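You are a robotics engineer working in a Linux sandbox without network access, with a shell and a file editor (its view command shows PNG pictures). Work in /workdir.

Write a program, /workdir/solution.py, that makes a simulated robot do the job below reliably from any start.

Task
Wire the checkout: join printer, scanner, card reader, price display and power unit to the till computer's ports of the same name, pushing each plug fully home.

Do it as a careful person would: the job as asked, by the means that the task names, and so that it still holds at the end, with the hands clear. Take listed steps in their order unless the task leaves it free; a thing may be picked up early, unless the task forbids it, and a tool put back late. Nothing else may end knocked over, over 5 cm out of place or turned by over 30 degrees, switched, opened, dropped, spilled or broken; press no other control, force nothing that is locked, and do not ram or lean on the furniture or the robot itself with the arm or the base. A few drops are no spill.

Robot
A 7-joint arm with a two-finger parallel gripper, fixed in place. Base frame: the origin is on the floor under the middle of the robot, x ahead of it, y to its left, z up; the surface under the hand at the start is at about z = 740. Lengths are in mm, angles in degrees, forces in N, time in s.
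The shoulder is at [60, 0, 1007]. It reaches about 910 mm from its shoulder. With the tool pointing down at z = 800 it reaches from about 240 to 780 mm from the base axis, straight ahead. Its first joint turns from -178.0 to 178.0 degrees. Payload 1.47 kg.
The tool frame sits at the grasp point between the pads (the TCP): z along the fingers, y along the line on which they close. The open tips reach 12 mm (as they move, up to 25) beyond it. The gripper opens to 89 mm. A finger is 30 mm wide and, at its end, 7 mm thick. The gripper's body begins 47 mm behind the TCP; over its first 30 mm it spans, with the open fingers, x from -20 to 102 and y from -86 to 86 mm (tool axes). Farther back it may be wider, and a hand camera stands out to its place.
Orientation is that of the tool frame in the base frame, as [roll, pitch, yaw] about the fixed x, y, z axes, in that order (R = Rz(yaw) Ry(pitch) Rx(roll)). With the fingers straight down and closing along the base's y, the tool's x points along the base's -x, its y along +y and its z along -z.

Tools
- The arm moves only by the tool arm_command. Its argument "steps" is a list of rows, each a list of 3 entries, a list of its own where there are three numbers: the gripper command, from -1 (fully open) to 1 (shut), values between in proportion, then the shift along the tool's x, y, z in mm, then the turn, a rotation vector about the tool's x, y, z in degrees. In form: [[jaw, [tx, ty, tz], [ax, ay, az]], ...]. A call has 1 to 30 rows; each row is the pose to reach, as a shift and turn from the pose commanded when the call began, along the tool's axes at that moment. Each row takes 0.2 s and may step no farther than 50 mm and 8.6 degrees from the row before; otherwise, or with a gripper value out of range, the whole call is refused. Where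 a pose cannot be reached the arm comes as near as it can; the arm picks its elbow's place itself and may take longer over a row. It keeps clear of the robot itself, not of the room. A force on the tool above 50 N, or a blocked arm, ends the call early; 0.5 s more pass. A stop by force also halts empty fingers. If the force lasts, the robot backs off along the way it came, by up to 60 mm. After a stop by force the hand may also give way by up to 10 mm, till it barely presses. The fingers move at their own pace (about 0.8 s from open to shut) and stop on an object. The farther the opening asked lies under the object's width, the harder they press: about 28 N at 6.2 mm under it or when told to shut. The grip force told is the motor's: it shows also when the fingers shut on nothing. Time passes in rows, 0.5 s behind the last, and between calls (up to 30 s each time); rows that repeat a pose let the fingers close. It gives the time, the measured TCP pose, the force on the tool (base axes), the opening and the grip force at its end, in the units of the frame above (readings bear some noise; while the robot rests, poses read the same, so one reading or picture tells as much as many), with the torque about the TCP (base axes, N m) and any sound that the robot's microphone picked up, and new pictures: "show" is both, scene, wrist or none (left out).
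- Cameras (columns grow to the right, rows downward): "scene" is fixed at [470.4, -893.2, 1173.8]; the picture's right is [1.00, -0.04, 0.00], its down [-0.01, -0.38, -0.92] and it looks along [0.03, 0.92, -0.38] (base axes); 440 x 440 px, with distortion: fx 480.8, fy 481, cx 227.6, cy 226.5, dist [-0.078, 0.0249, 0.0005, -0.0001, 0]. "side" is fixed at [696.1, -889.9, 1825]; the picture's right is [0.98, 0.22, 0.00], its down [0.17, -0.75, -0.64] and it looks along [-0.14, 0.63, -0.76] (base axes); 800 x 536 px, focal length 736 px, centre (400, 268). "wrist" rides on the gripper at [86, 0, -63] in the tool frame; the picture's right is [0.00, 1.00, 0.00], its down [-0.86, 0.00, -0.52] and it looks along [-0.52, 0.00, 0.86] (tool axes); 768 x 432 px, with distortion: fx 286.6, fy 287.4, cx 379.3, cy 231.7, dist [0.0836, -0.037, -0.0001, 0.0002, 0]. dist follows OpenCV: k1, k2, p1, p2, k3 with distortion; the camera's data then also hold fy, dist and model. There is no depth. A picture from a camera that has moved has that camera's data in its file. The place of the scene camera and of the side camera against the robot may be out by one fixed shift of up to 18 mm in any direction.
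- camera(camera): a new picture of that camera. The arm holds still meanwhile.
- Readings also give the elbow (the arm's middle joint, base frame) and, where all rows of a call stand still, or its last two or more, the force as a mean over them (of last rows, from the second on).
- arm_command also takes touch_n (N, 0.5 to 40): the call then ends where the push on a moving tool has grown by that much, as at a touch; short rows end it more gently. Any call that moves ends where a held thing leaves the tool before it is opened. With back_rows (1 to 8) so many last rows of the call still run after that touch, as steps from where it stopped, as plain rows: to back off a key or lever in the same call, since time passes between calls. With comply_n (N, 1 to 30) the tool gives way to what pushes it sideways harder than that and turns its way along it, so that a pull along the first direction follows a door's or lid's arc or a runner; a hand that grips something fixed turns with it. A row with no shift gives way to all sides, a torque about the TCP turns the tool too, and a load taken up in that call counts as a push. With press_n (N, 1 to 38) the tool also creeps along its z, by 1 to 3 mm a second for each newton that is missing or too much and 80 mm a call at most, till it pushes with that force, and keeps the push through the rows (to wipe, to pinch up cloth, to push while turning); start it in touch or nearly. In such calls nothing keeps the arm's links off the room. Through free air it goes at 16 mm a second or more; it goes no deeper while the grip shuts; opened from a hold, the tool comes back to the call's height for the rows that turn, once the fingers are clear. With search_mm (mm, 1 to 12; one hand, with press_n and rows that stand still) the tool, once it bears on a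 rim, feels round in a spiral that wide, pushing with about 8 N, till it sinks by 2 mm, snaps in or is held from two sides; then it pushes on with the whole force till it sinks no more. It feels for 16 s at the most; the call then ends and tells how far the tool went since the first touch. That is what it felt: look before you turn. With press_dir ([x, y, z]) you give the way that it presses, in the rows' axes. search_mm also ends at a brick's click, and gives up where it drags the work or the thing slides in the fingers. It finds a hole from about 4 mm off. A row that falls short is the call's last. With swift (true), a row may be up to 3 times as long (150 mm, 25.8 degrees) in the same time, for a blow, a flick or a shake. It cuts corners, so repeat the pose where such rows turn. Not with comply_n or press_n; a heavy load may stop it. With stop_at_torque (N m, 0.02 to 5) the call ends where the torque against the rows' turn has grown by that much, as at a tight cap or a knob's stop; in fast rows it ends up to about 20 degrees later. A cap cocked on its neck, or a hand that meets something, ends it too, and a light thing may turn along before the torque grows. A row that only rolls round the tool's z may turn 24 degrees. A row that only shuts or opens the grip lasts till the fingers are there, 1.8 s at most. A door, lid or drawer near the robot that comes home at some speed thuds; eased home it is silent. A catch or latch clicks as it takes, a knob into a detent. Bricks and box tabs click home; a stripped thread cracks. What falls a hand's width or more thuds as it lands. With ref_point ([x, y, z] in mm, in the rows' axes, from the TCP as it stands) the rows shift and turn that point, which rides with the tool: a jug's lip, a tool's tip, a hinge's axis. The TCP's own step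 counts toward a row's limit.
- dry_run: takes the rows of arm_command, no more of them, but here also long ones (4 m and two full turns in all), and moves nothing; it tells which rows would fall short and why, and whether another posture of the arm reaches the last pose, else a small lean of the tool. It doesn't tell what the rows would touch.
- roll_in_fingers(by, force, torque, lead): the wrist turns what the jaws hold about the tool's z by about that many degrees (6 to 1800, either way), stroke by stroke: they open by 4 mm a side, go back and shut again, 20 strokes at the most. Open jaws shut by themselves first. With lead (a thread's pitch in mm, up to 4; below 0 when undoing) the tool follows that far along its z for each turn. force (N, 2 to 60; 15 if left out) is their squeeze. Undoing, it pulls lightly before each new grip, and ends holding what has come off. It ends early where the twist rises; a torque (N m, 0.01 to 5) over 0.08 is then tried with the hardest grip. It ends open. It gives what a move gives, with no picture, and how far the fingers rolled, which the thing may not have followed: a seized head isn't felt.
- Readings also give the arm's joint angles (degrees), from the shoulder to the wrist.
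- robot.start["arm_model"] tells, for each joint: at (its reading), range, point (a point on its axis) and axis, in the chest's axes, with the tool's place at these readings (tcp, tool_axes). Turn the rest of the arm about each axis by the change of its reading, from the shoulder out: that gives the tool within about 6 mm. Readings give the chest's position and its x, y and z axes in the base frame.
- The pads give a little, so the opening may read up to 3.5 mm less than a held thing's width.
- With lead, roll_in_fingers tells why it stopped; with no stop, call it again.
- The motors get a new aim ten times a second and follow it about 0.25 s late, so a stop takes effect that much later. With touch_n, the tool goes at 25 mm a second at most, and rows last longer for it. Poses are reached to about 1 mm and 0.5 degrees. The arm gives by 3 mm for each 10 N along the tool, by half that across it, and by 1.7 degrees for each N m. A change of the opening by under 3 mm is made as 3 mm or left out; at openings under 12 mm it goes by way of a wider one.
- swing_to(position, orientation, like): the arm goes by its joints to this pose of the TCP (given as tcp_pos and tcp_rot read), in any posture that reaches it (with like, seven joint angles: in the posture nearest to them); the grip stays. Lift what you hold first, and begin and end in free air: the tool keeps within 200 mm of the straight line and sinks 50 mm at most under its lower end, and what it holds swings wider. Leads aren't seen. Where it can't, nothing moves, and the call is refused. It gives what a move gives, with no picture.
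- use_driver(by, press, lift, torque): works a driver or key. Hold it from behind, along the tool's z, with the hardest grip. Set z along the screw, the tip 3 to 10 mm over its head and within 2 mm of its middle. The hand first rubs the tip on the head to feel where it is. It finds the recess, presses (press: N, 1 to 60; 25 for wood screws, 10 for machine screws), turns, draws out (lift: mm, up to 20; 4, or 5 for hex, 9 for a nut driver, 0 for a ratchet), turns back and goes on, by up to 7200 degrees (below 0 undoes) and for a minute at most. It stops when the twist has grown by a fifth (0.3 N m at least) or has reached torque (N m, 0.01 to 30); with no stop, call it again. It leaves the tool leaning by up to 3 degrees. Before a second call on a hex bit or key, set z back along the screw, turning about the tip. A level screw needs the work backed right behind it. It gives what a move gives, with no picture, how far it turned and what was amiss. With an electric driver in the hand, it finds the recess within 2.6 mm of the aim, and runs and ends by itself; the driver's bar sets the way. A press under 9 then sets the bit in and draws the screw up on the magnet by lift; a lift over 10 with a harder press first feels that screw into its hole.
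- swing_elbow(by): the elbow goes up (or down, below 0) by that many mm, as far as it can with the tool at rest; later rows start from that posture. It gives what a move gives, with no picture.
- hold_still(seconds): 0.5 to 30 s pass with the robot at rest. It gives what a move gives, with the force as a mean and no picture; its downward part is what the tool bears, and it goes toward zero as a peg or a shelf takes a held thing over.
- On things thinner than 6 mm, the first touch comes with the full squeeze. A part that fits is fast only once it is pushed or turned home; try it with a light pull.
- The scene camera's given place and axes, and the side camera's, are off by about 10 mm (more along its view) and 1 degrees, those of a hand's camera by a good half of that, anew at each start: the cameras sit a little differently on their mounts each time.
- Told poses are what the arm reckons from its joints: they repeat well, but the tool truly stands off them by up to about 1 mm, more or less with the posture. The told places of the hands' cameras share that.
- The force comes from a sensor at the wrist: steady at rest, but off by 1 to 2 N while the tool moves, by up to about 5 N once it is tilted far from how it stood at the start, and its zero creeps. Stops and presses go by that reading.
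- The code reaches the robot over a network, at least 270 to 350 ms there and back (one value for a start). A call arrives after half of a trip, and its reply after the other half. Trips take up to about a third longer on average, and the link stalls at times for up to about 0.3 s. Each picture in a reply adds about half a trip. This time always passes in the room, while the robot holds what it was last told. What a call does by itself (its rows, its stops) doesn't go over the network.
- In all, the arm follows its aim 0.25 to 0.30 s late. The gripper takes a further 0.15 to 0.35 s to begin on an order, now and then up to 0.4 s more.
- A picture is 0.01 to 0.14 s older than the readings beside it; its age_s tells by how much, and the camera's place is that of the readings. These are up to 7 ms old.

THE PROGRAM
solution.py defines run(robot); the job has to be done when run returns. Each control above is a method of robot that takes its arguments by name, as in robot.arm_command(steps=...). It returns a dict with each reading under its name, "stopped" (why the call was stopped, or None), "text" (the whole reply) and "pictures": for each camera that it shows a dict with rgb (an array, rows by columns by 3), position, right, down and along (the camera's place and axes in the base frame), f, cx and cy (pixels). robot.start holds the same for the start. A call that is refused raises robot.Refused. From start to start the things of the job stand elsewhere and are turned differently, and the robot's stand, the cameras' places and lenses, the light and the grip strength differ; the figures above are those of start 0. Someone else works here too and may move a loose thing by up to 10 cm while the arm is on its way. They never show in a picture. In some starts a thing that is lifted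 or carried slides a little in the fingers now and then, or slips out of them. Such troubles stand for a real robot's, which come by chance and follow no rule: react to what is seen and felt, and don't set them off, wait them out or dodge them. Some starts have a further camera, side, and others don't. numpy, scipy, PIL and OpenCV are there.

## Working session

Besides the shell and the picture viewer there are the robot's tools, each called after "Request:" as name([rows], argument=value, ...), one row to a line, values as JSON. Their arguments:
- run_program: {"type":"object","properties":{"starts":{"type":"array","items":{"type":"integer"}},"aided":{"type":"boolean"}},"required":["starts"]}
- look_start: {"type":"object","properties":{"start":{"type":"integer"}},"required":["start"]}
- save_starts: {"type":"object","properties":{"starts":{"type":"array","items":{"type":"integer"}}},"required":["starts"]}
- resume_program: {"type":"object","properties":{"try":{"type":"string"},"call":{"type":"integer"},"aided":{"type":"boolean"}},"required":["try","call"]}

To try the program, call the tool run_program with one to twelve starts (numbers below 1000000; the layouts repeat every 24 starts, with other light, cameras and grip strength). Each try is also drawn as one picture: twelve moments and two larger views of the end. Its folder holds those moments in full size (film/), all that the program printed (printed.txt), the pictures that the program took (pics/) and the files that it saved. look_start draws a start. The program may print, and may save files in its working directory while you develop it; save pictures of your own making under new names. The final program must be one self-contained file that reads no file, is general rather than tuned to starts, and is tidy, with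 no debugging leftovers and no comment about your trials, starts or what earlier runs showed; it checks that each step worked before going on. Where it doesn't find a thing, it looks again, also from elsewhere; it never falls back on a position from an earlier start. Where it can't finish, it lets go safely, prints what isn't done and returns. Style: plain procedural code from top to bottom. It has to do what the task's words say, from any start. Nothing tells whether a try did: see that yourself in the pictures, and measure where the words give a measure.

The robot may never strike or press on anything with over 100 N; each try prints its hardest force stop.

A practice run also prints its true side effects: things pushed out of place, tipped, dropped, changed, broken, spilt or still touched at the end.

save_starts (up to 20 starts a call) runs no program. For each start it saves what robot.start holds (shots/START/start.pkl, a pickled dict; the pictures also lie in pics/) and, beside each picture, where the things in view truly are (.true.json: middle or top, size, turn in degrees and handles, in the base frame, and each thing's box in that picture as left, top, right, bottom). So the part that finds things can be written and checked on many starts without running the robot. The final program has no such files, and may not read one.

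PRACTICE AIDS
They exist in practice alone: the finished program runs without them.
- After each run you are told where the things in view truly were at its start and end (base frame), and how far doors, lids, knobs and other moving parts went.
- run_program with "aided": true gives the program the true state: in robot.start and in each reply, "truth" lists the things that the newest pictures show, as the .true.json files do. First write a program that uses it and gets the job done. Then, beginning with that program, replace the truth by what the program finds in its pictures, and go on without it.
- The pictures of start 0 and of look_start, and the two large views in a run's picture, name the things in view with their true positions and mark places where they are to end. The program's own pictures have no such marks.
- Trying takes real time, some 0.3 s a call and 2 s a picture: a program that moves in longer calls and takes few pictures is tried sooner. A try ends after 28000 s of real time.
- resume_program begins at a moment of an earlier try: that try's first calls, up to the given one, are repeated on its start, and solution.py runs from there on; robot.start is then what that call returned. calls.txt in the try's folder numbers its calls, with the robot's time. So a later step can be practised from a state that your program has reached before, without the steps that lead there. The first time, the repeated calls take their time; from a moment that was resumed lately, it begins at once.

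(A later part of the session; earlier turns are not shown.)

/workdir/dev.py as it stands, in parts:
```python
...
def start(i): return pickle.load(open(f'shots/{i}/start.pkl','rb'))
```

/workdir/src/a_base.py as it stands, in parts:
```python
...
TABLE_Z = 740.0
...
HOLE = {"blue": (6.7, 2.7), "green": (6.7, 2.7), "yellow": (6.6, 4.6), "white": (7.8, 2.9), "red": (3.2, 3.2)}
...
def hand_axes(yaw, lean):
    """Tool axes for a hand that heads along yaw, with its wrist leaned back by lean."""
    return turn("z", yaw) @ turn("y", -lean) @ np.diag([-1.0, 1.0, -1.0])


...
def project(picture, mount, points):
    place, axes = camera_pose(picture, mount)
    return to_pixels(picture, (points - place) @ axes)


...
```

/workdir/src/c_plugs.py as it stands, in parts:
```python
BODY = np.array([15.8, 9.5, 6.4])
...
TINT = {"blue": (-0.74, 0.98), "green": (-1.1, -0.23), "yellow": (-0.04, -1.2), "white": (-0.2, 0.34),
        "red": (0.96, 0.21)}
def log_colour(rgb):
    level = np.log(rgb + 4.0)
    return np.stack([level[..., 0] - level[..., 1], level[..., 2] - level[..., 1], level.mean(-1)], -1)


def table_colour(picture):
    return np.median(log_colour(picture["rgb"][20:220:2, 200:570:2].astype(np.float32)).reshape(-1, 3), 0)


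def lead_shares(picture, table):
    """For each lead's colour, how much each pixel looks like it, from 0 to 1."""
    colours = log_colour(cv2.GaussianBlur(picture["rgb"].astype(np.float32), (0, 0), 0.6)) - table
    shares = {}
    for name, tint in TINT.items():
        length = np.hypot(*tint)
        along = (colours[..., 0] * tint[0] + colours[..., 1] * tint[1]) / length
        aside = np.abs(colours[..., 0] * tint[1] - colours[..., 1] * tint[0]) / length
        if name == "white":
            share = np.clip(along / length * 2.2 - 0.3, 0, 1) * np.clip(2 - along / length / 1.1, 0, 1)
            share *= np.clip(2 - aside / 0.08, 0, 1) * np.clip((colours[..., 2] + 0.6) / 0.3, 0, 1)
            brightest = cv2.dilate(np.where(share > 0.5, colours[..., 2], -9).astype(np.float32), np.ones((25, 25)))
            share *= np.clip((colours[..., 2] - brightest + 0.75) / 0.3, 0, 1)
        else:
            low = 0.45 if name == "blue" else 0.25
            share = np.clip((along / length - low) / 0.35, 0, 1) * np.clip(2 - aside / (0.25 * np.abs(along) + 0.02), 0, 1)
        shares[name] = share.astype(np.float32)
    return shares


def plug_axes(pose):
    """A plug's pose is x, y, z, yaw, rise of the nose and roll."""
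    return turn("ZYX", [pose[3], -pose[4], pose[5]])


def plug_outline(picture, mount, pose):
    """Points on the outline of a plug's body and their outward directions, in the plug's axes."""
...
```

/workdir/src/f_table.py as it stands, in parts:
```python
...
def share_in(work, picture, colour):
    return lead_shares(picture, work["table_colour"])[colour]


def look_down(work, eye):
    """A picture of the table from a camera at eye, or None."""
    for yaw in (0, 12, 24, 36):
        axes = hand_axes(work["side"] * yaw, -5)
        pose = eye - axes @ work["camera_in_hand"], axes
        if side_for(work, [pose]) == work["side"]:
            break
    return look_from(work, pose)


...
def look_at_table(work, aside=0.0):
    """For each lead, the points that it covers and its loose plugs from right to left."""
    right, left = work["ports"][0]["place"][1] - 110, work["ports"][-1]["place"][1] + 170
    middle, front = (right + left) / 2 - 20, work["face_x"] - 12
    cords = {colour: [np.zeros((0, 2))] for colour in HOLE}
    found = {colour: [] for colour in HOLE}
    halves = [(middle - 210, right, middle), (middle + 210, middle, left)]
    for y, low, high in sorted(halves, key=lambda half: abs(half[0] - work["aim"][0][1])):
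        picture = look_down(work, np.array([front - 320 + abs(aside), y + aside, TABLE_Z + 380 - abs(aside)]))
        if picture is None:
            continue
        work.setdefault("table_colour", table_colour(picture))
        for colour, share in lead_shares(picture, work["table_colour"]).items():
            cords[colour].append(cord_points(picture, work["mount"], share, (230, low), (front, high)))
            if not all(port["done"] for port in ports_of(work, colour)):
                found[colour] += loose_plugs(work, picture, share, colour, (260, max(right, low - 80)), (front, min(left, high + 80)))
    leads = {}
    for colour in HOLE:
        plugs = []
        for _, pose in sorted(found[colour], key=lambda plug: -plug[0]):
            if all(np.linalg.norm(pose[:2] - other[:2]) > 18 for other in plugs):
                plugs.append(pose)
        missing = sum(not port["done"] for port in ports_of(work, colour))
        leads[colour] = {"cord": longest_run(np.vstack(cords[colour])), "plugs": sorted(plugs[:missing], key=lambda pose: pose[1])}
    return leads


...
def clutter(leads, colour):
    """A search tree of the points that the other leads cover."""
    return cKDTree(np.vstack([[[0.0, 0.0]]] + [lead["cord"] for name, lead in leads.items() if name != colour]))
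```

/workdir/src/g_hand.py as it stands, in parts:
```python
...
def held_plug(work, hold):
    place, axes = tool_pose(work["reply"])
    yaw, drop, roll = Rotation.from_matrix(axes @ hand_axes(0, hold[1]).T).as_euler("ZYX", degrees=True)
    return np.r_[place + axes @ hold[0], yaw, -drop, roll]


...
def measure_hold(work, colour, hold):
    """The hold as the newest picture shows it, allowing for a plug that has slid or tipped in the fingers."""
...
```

View /workdir/tmp/a.png

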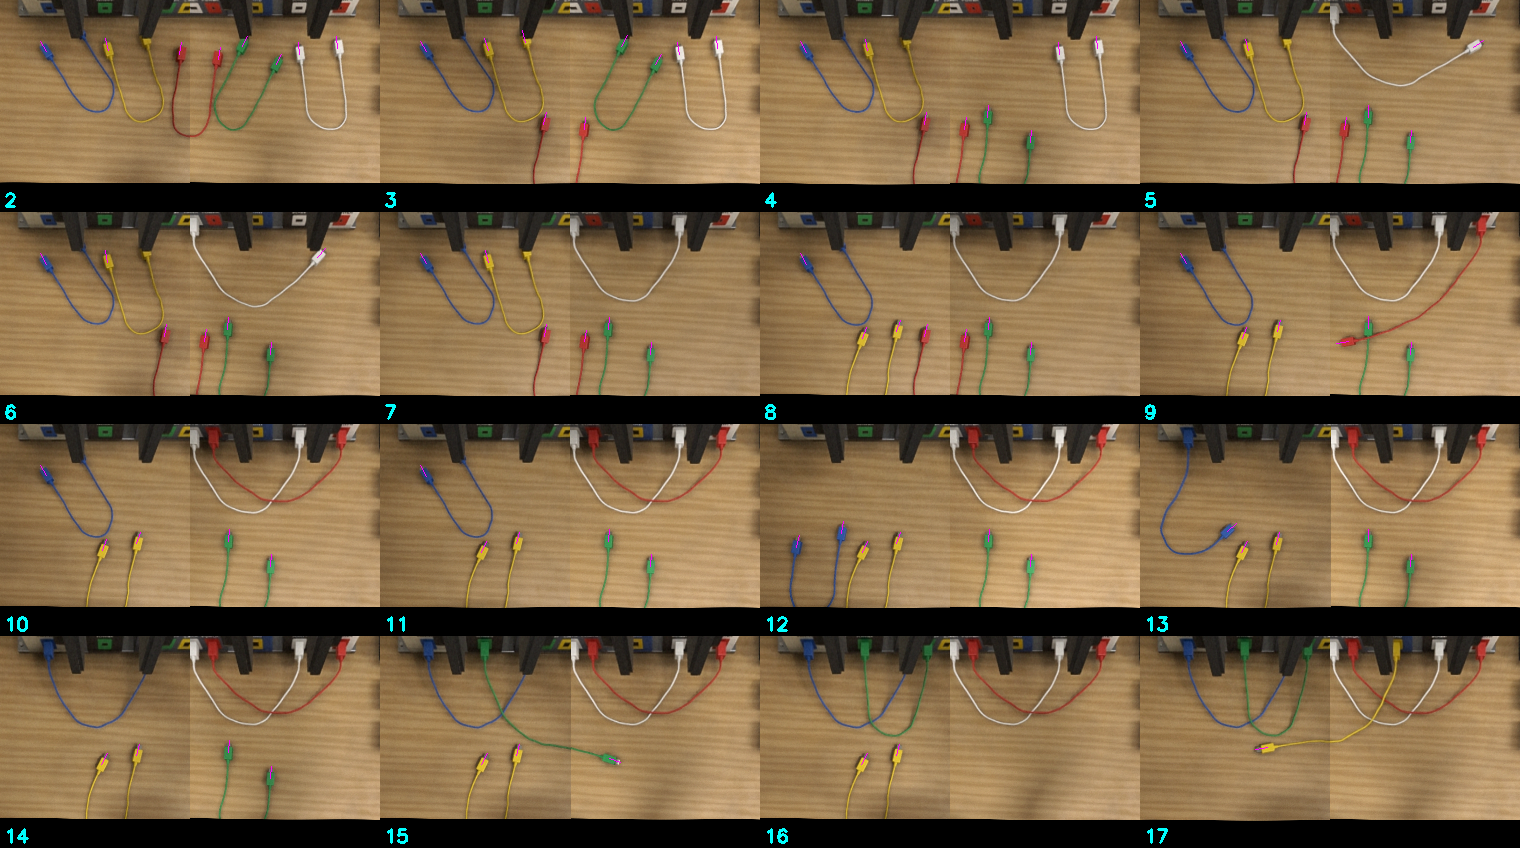

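View /workdir/runs/012_start3/film.png

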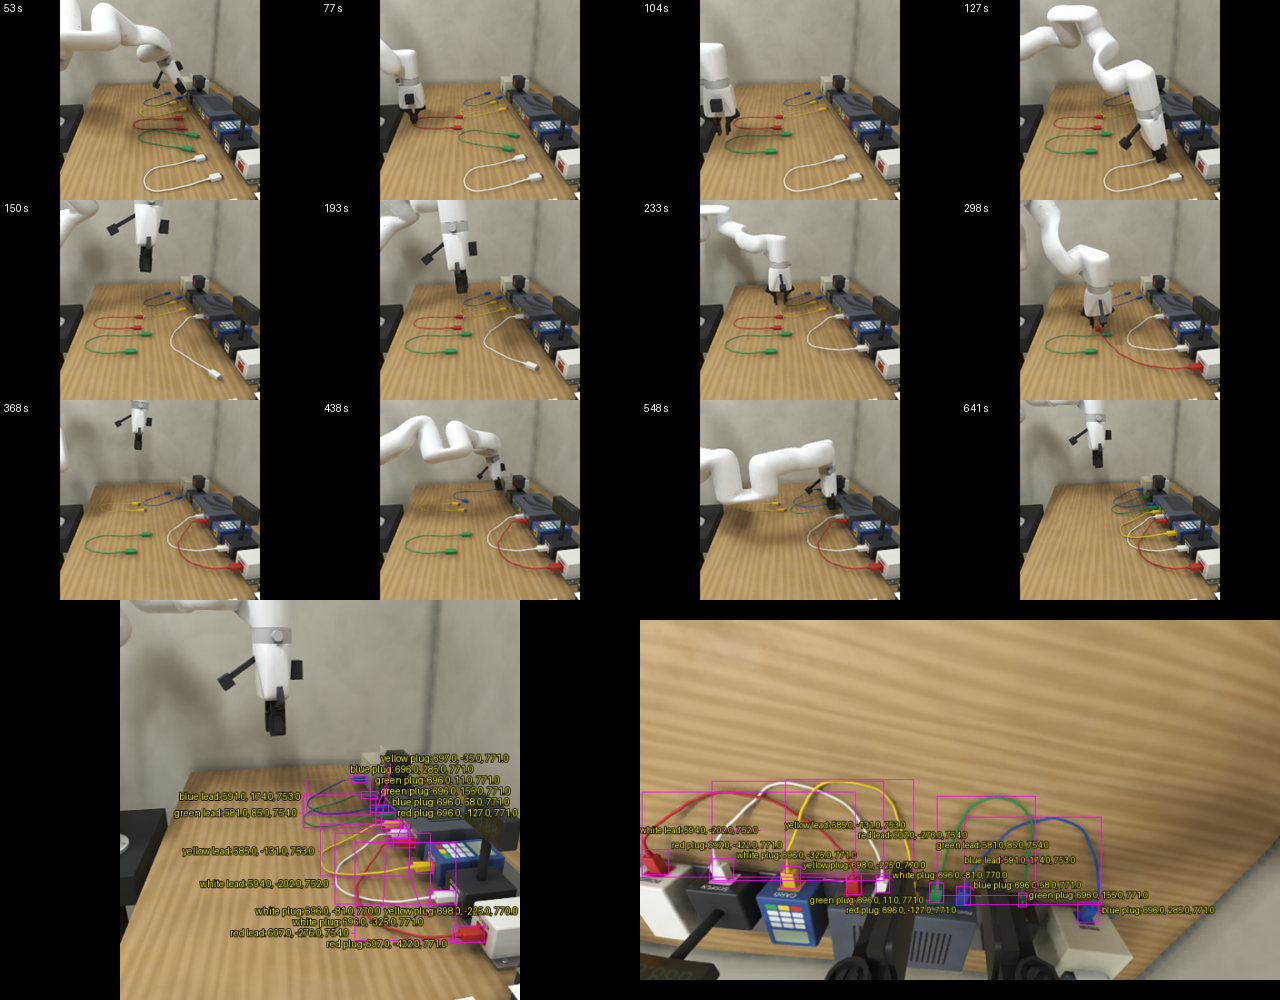

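```bash
cd /workdir && cat > lib.py <<'EOF'
import glob,pickle,cv2,numpy as np
def say(*a): pass
def truth(*a): return ''
for f in sorted(glob.glob('/workdir/src/[a-z]_*.py')): exec(open(f).read())
def load(run): return pickle.load(open(glob.glob(f'/workdir/runs/{run}*')[0]+'/L.pkl','rb'))
def true_plug(r,near):
    T=[t for t in r.get('truth',[]) if t['name'].endswith(' plug')]
    if not T: return None,None
    t=min(T,key=lambda t:np.linalg.norm(near[:3]-t['centre'])); return t['name'].split()[0],np.r_[t['centre'],(t['yaw']+270)%360-180,t['tilt']-90]
def tile(ims,cols,name='/workdir/tmp/a.png'):
    while len(ims)%cols: ims.append(ims[0]*0)
    cv2.imwrite(name,np.vstack([np.hstack(ims[i:i+cols]) for i in range(0,len(ims),cols)]))
EOF
cat > t_hold.py <<'EOF'
from lib import *
L,W,S=load('012')[:3]
ims=[]
for k,(n,kw,r) in enumerate(L):
    if 'wrist' in r.get('pictures',{}) and 17<r['grip_width']<21 and r['grasp_force']>20 and r['tcp_pos'][0]>655:
        W['reply']=r; c,t=true_plug(r,np.array(r['tcp_pos'])-[0,0,22])
        hold=(np.array([-2.4,0,25.4]),19.46) if 95<k<104 else (np.array([-2.8,0,24.5]),15.)
        h=measure_hold(W,c,hold); p=held_plug(W,h); h2=measure_hold(W,c,(np.array([-2.8,0,24.5]),15.)); p2=held_plug(W,h2)
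        print(k+1,c,(p[[0,1,2,4]]-t[[0,1,2,4]]).round(1),(p2[[0,1,2,4]]-t[[0,1,2,4]]).round(1))
        pic=r['pictures']['wrist']; sc=3
        im=cv2.resize(pic['rgb'][230:380,330:430],None,fx=sc,fy=sc,interpolation=cv2.INTER_CUBIC); im=np.clip(im*1.5,0,255).astype(np.uint8)
        pts,_=plug_outline(pic,W['mount'],p); px=project(pic,W['mount'],p[:3]+pts@plug_axes(p).T)
        for u,v in (px-[330,230]+0.5)*sc-0.5: cv2.circle(im,(int(round(u)),int(round(v))),1,(0,255,255),-1)
        ims.append(im[::-1,::-1,::-1])
tile(ims,5)
EOF
python3 t_hold.py
```

```text
26 white [ 4.3 -0.9 -0.2  2.8] [ 4.3 -0.9 -0.2  2.8]
56 white [ 4.  -0.7 -0.   2.2] [ 4.  -0.7 -0.   2.2]
83 red [ 3.3 -0.9  0.2  1.2] [ 3.3 -0.9  0.2  1.2]
101 red [ 1.4  0.5 -2.3  3.7] [ 1.8  0.4 -1.7  8.1]
140 blue [ 4.3  0.3 -0.5  0.8] [ 4.3  0.3 -0.5  0.8]
154 blue [ 4.2 -0.   0.   0.9] [ 4.2 -0.   0.   0.9]
173 green [ 3.9  0.4 -0.6  1.9] [ 3.9  0.4 -0.6  1.9]
191 green [ 4.7  0.8 -0.8  2. ] [ 4.7  0.8 -0.8  2. ]
209 yellow [ 0.8  0.3 -0.6  0.4] [ 0.8  0.3 -0.6  0.4]
227 yellow [ 0.8 -0.5  0.2  1. ] [ 0.8 -0.5  0.2  1. ]
```

View /workdir/tmp/a.png

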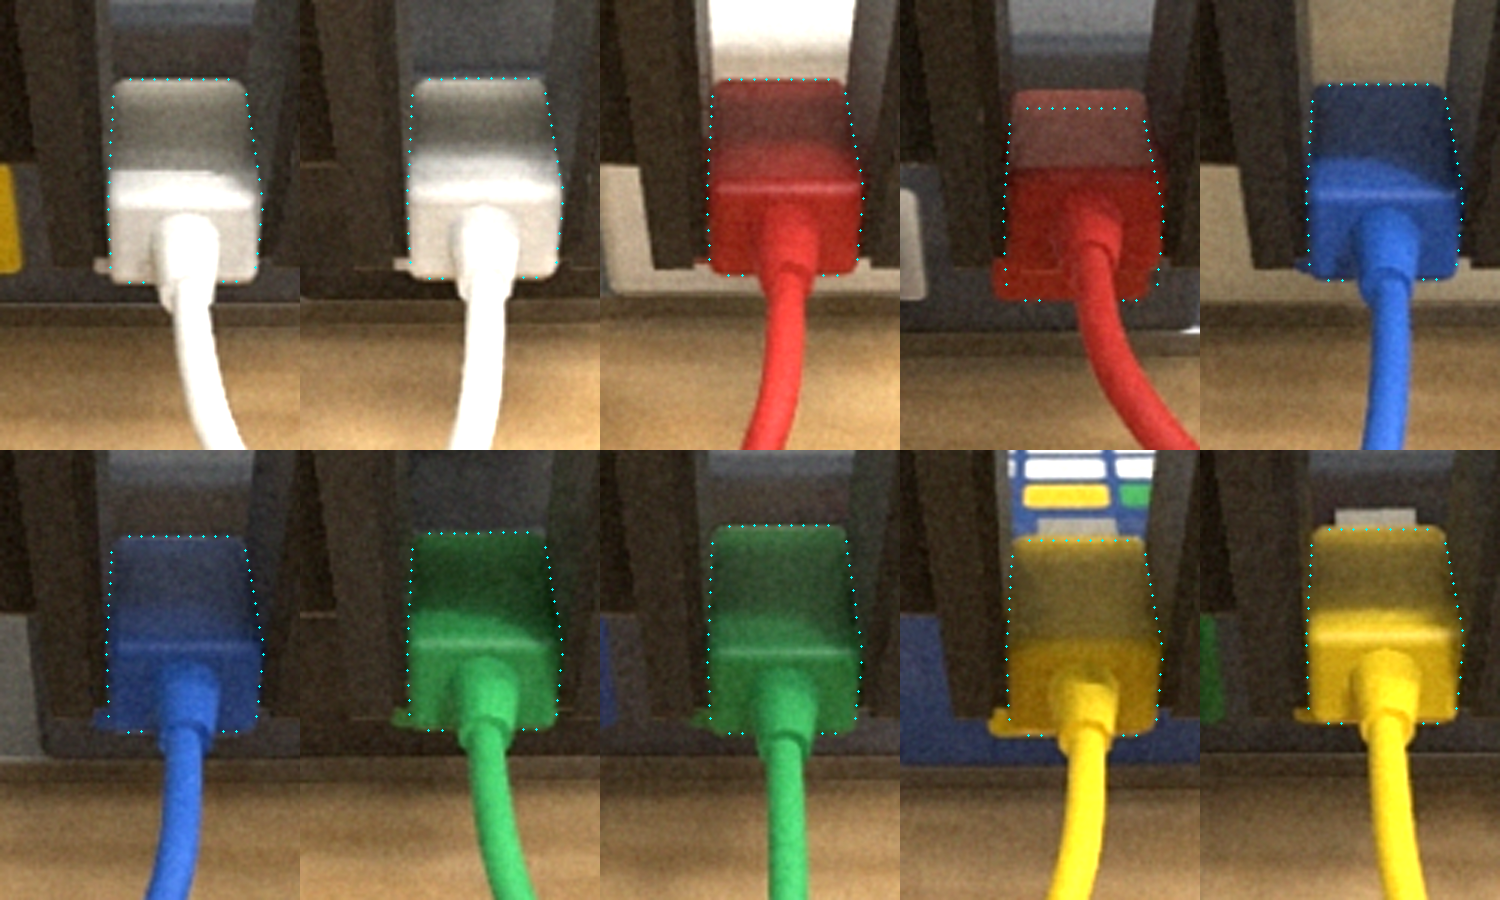

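```bash
cd /workdir && python3 - <<'EOF'
s=open('src/c_plugs.py').read()
a=s.index('def lead_shares'); b=s.index('def plug_axes')
s=s[:a]+'''def toward(colours, start, tint):
    """How far colours lie from start toward tint, as a part of the way, and how far beside that way."""
    way = np.subtract(tint, start)
    red, blue = colours[..., 0] - start[0], colours[..., 1] - start[1]
    return (red * way[0] + blue * way[1]) / (way @ way), np.abs(red * way[1] - blue * way[0]) / (way @ way)


def lead_share(picture, table, colour):
    """How much each pixel looks like the lead of this colour, from 0 to 1."""
    colours = log_colour(cv2.GaussianBlur(picture["rgb"].astype(np.float32), (0, 0), 0.6)) - table
    along, aside = toward(colours, (0, 0), TINT[colour])
    if colour == "white":
        share = np.clip(2.2 * along - 0.3, 0, 1) * np.clip(2 - along / 1.1, 0, 1) * np.clip(2 - aside / 0.2, 0, 1)
        share *= np.clip((colours[..., 2] + 0.6) / 0.3, 0, 1)
        brightest = cv2.dilate(np.where(share > 0.5, colours[..., 2], -9).astype(np.float32), np.ones((25, 25)))
        return (share * np.clip((colours[..., 2] - brightest + 0.75) / 0.3, 0, 1)).astype(np.float32)
    least = 0.45 if colour == "blue" else 0.25
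    plain = np.clip((along - least) / 0.35, 0, 1) * np.clip(2 - aside / (0.25 * np.abs(along) + 0.02), 0, 1)
    along, aside = toward(colours, TINT["white"], TINT[colour])
    least = 0.25 if colour in ("red", "green") else 0.42
    glossy = np.clip((along - least) / 0.15, 0, 1) * np.clip(2 - aside / (0.15 * np.abs(along) + 0.01), 0, 1)
    return np.maximum(plain, glossy).astype(np.float32)


'''+s[b:]
open('src/c_plugs.py','w').write(s)
s=open('src/f_table.py').read()
s=s.replace('lead_shares(picture, work["table_colour"])[colour]','lead_share(picture, work["table_colour"], colour)')
s=s.replace('''        for colour, share in lead_shares(picture, work["table_colour"]).items():
''','''        for colour in HOLE:
            share = share_in(work, picture, colour)
''')
s=s.replace("hand_axes(work[\"side\"] * yaw, -5)","hand_axes(work[\"side\"] * yaw, -1)")
s=s.replace("np.array([front - 320 + abs(aside), y + aside, TABLE_Z + 380 - abs(aside)])","np.array([front - 318 + 0.6 * abs(aside), y + aside, TABLE_Z + 420 - abs(aside)])")
s=s.replace('''    return cKDTree(np.vstack([[[0.0, 0.0]]] + [lead["cord"] for name, lead in leads.items() if name != colour]))''',
'''    others = [lead for name, lead in leads.items() if name != colour]
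    noses = [plug[:2] + (BODY[0] + 9) * plug_axes(plug)[:2, 0] for lead in others for plug in lead["plugs"]]
    return cKDTree(np.vstack([np.zeros(2)] + noses + [lead["cord"] for lead in others]))''')
open('src/f_table.py','w').write(s)
EOF
python3 t_hold.py; cat > t_share.py <<'EOF'
from lib import *
import sys
ims=[]
for i in (0,6,13,20):
    S=pickle.load(open(f'shots/{i}/start.pkl','rb')); p=S['pictures']['wrist']; tc=table_colour(p)
    out=np.zeros(p['rgb'].shape)
    for c,col in dict(blue=(255,80,0),green=(0,255,0),yellow=(0,255,255),white=(255,255,255),red=(0,0,255)).items(): out=np.maximum(out,lead_share(p,tc,c)[...,None]*col)
    ims+=[p['rgb'][::-1,::-1,::-1],out[::-1,::-1].astype(np.uint8)]
tile([cv2.resize(i,None,fx=.55,fy=.55,interpolation=cv2.INTER_AREA) for i in ims],4,'/workdir/tmp/b.png')
EOF
python3 t_share.py
```

```text
26 white [ 4.3 -0.9 -0.2  2.8] [ 4.3 -0.9 -0.2  2.8]
56 white [ 4.  -0.7 -0.   2.2] [ 4.  -0.7 -0.   2.2]
83 red [ 2.7 -0.9  0.6  1.1] [ 2.7 -0.9  0.6  1.1]
101 red [ 3.4  0.2 -0.1  2. ] [3.6 0.2 0.1 1. ]
140 blue [ 4.1  0.3 -0.4  0.7] [ 4.1  0.3 -0.4  0.7]
154 blue [ 4.4  0.  -0.   1. ] [ 4.4  0.  -0.   1. ]
173 green [ 3.8  0.4 -0.5  2.1] [ 3.8  0.4 -0.5  2.1]
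191 green [ 4.7  0.8 -0.8  1.9] [ 4.7  0.8 -0.8  1.9]
209 yellow [ 0.7  0.3 -0.6  0.1] [ 0.7  0.3 -0.6  0.1]
227 yellow [ 0.7 -0.4  0.2  1. ] [ 0.7 -0.4  0.2  1. ]
```

View /workdir/tmp/b.png

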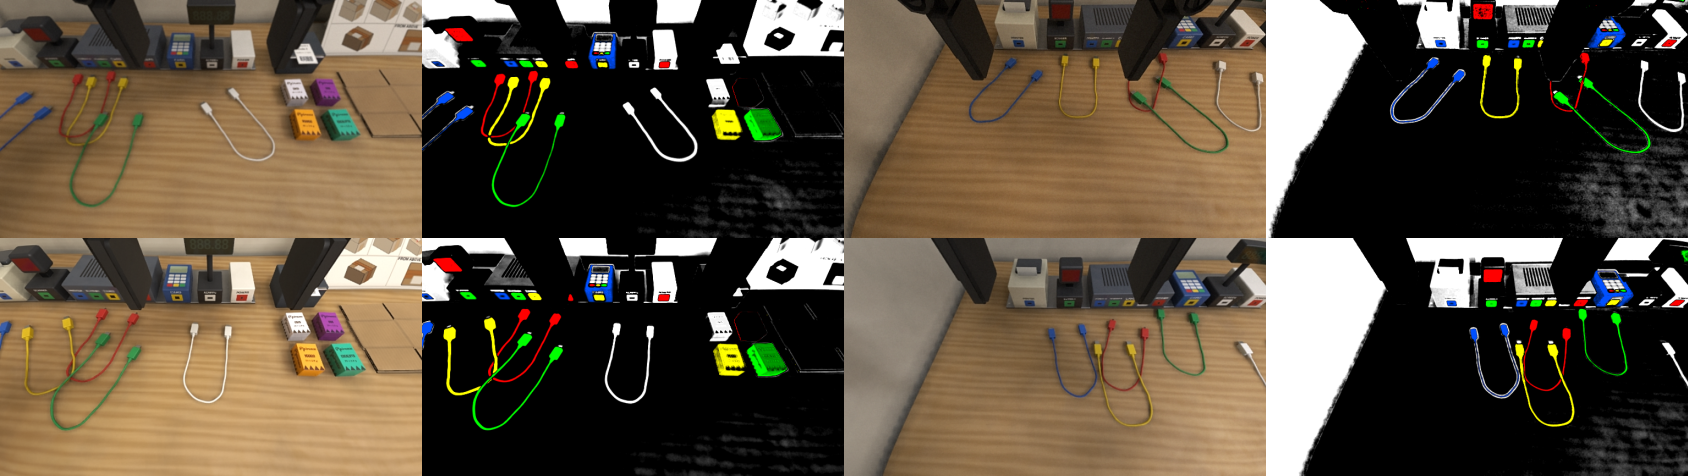

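```bash
cd /workdir && python3 - <<'EOF'
s=open('src/c_plugs.py').read()
s=s.replace('''        share *= np.clip((colours[..., 2] + 0.6) / 0.3, 0, 1)
        brightest = cv2.dilate(np.where(share > 0.5, colours[..., 2], -9).astype(np.float32), np.ones((25, 25)))
        return (share * np.clip((colours[..., 2] - brightest + 0.75) / 0.3, 0, 1)).astype(np.float32)
''','''        level = colours[..., 2].astype(np.float32)
        share *= np.clip((level + 0.6) / 0.3, 0, 1) * np.clip((level - cv2.blur(level, (61, 61))) / 0.15, 0, 1)
        brightest = cv2.dilate(np.where(share > 0.5, level, np.float32(-9)), np.ones((25, 25)))
        return (share * np.clip((level - brightest + 0.75) / 0.3, 0, 1)).astype(np.float32)
''')
open('src/c_plugs.py','w').write(s)
EOF
python3 t_hold.py | head -2; python3 t_share.py
```

```text
26 white [ 4.3 -0.9 -0.2  2.8] [ 4.3 -0.9 -0.2  2.8]
56 white [ 4.  -0.7 -0.   2.2] [ 4.  -0.7 -0.   2.2]
```

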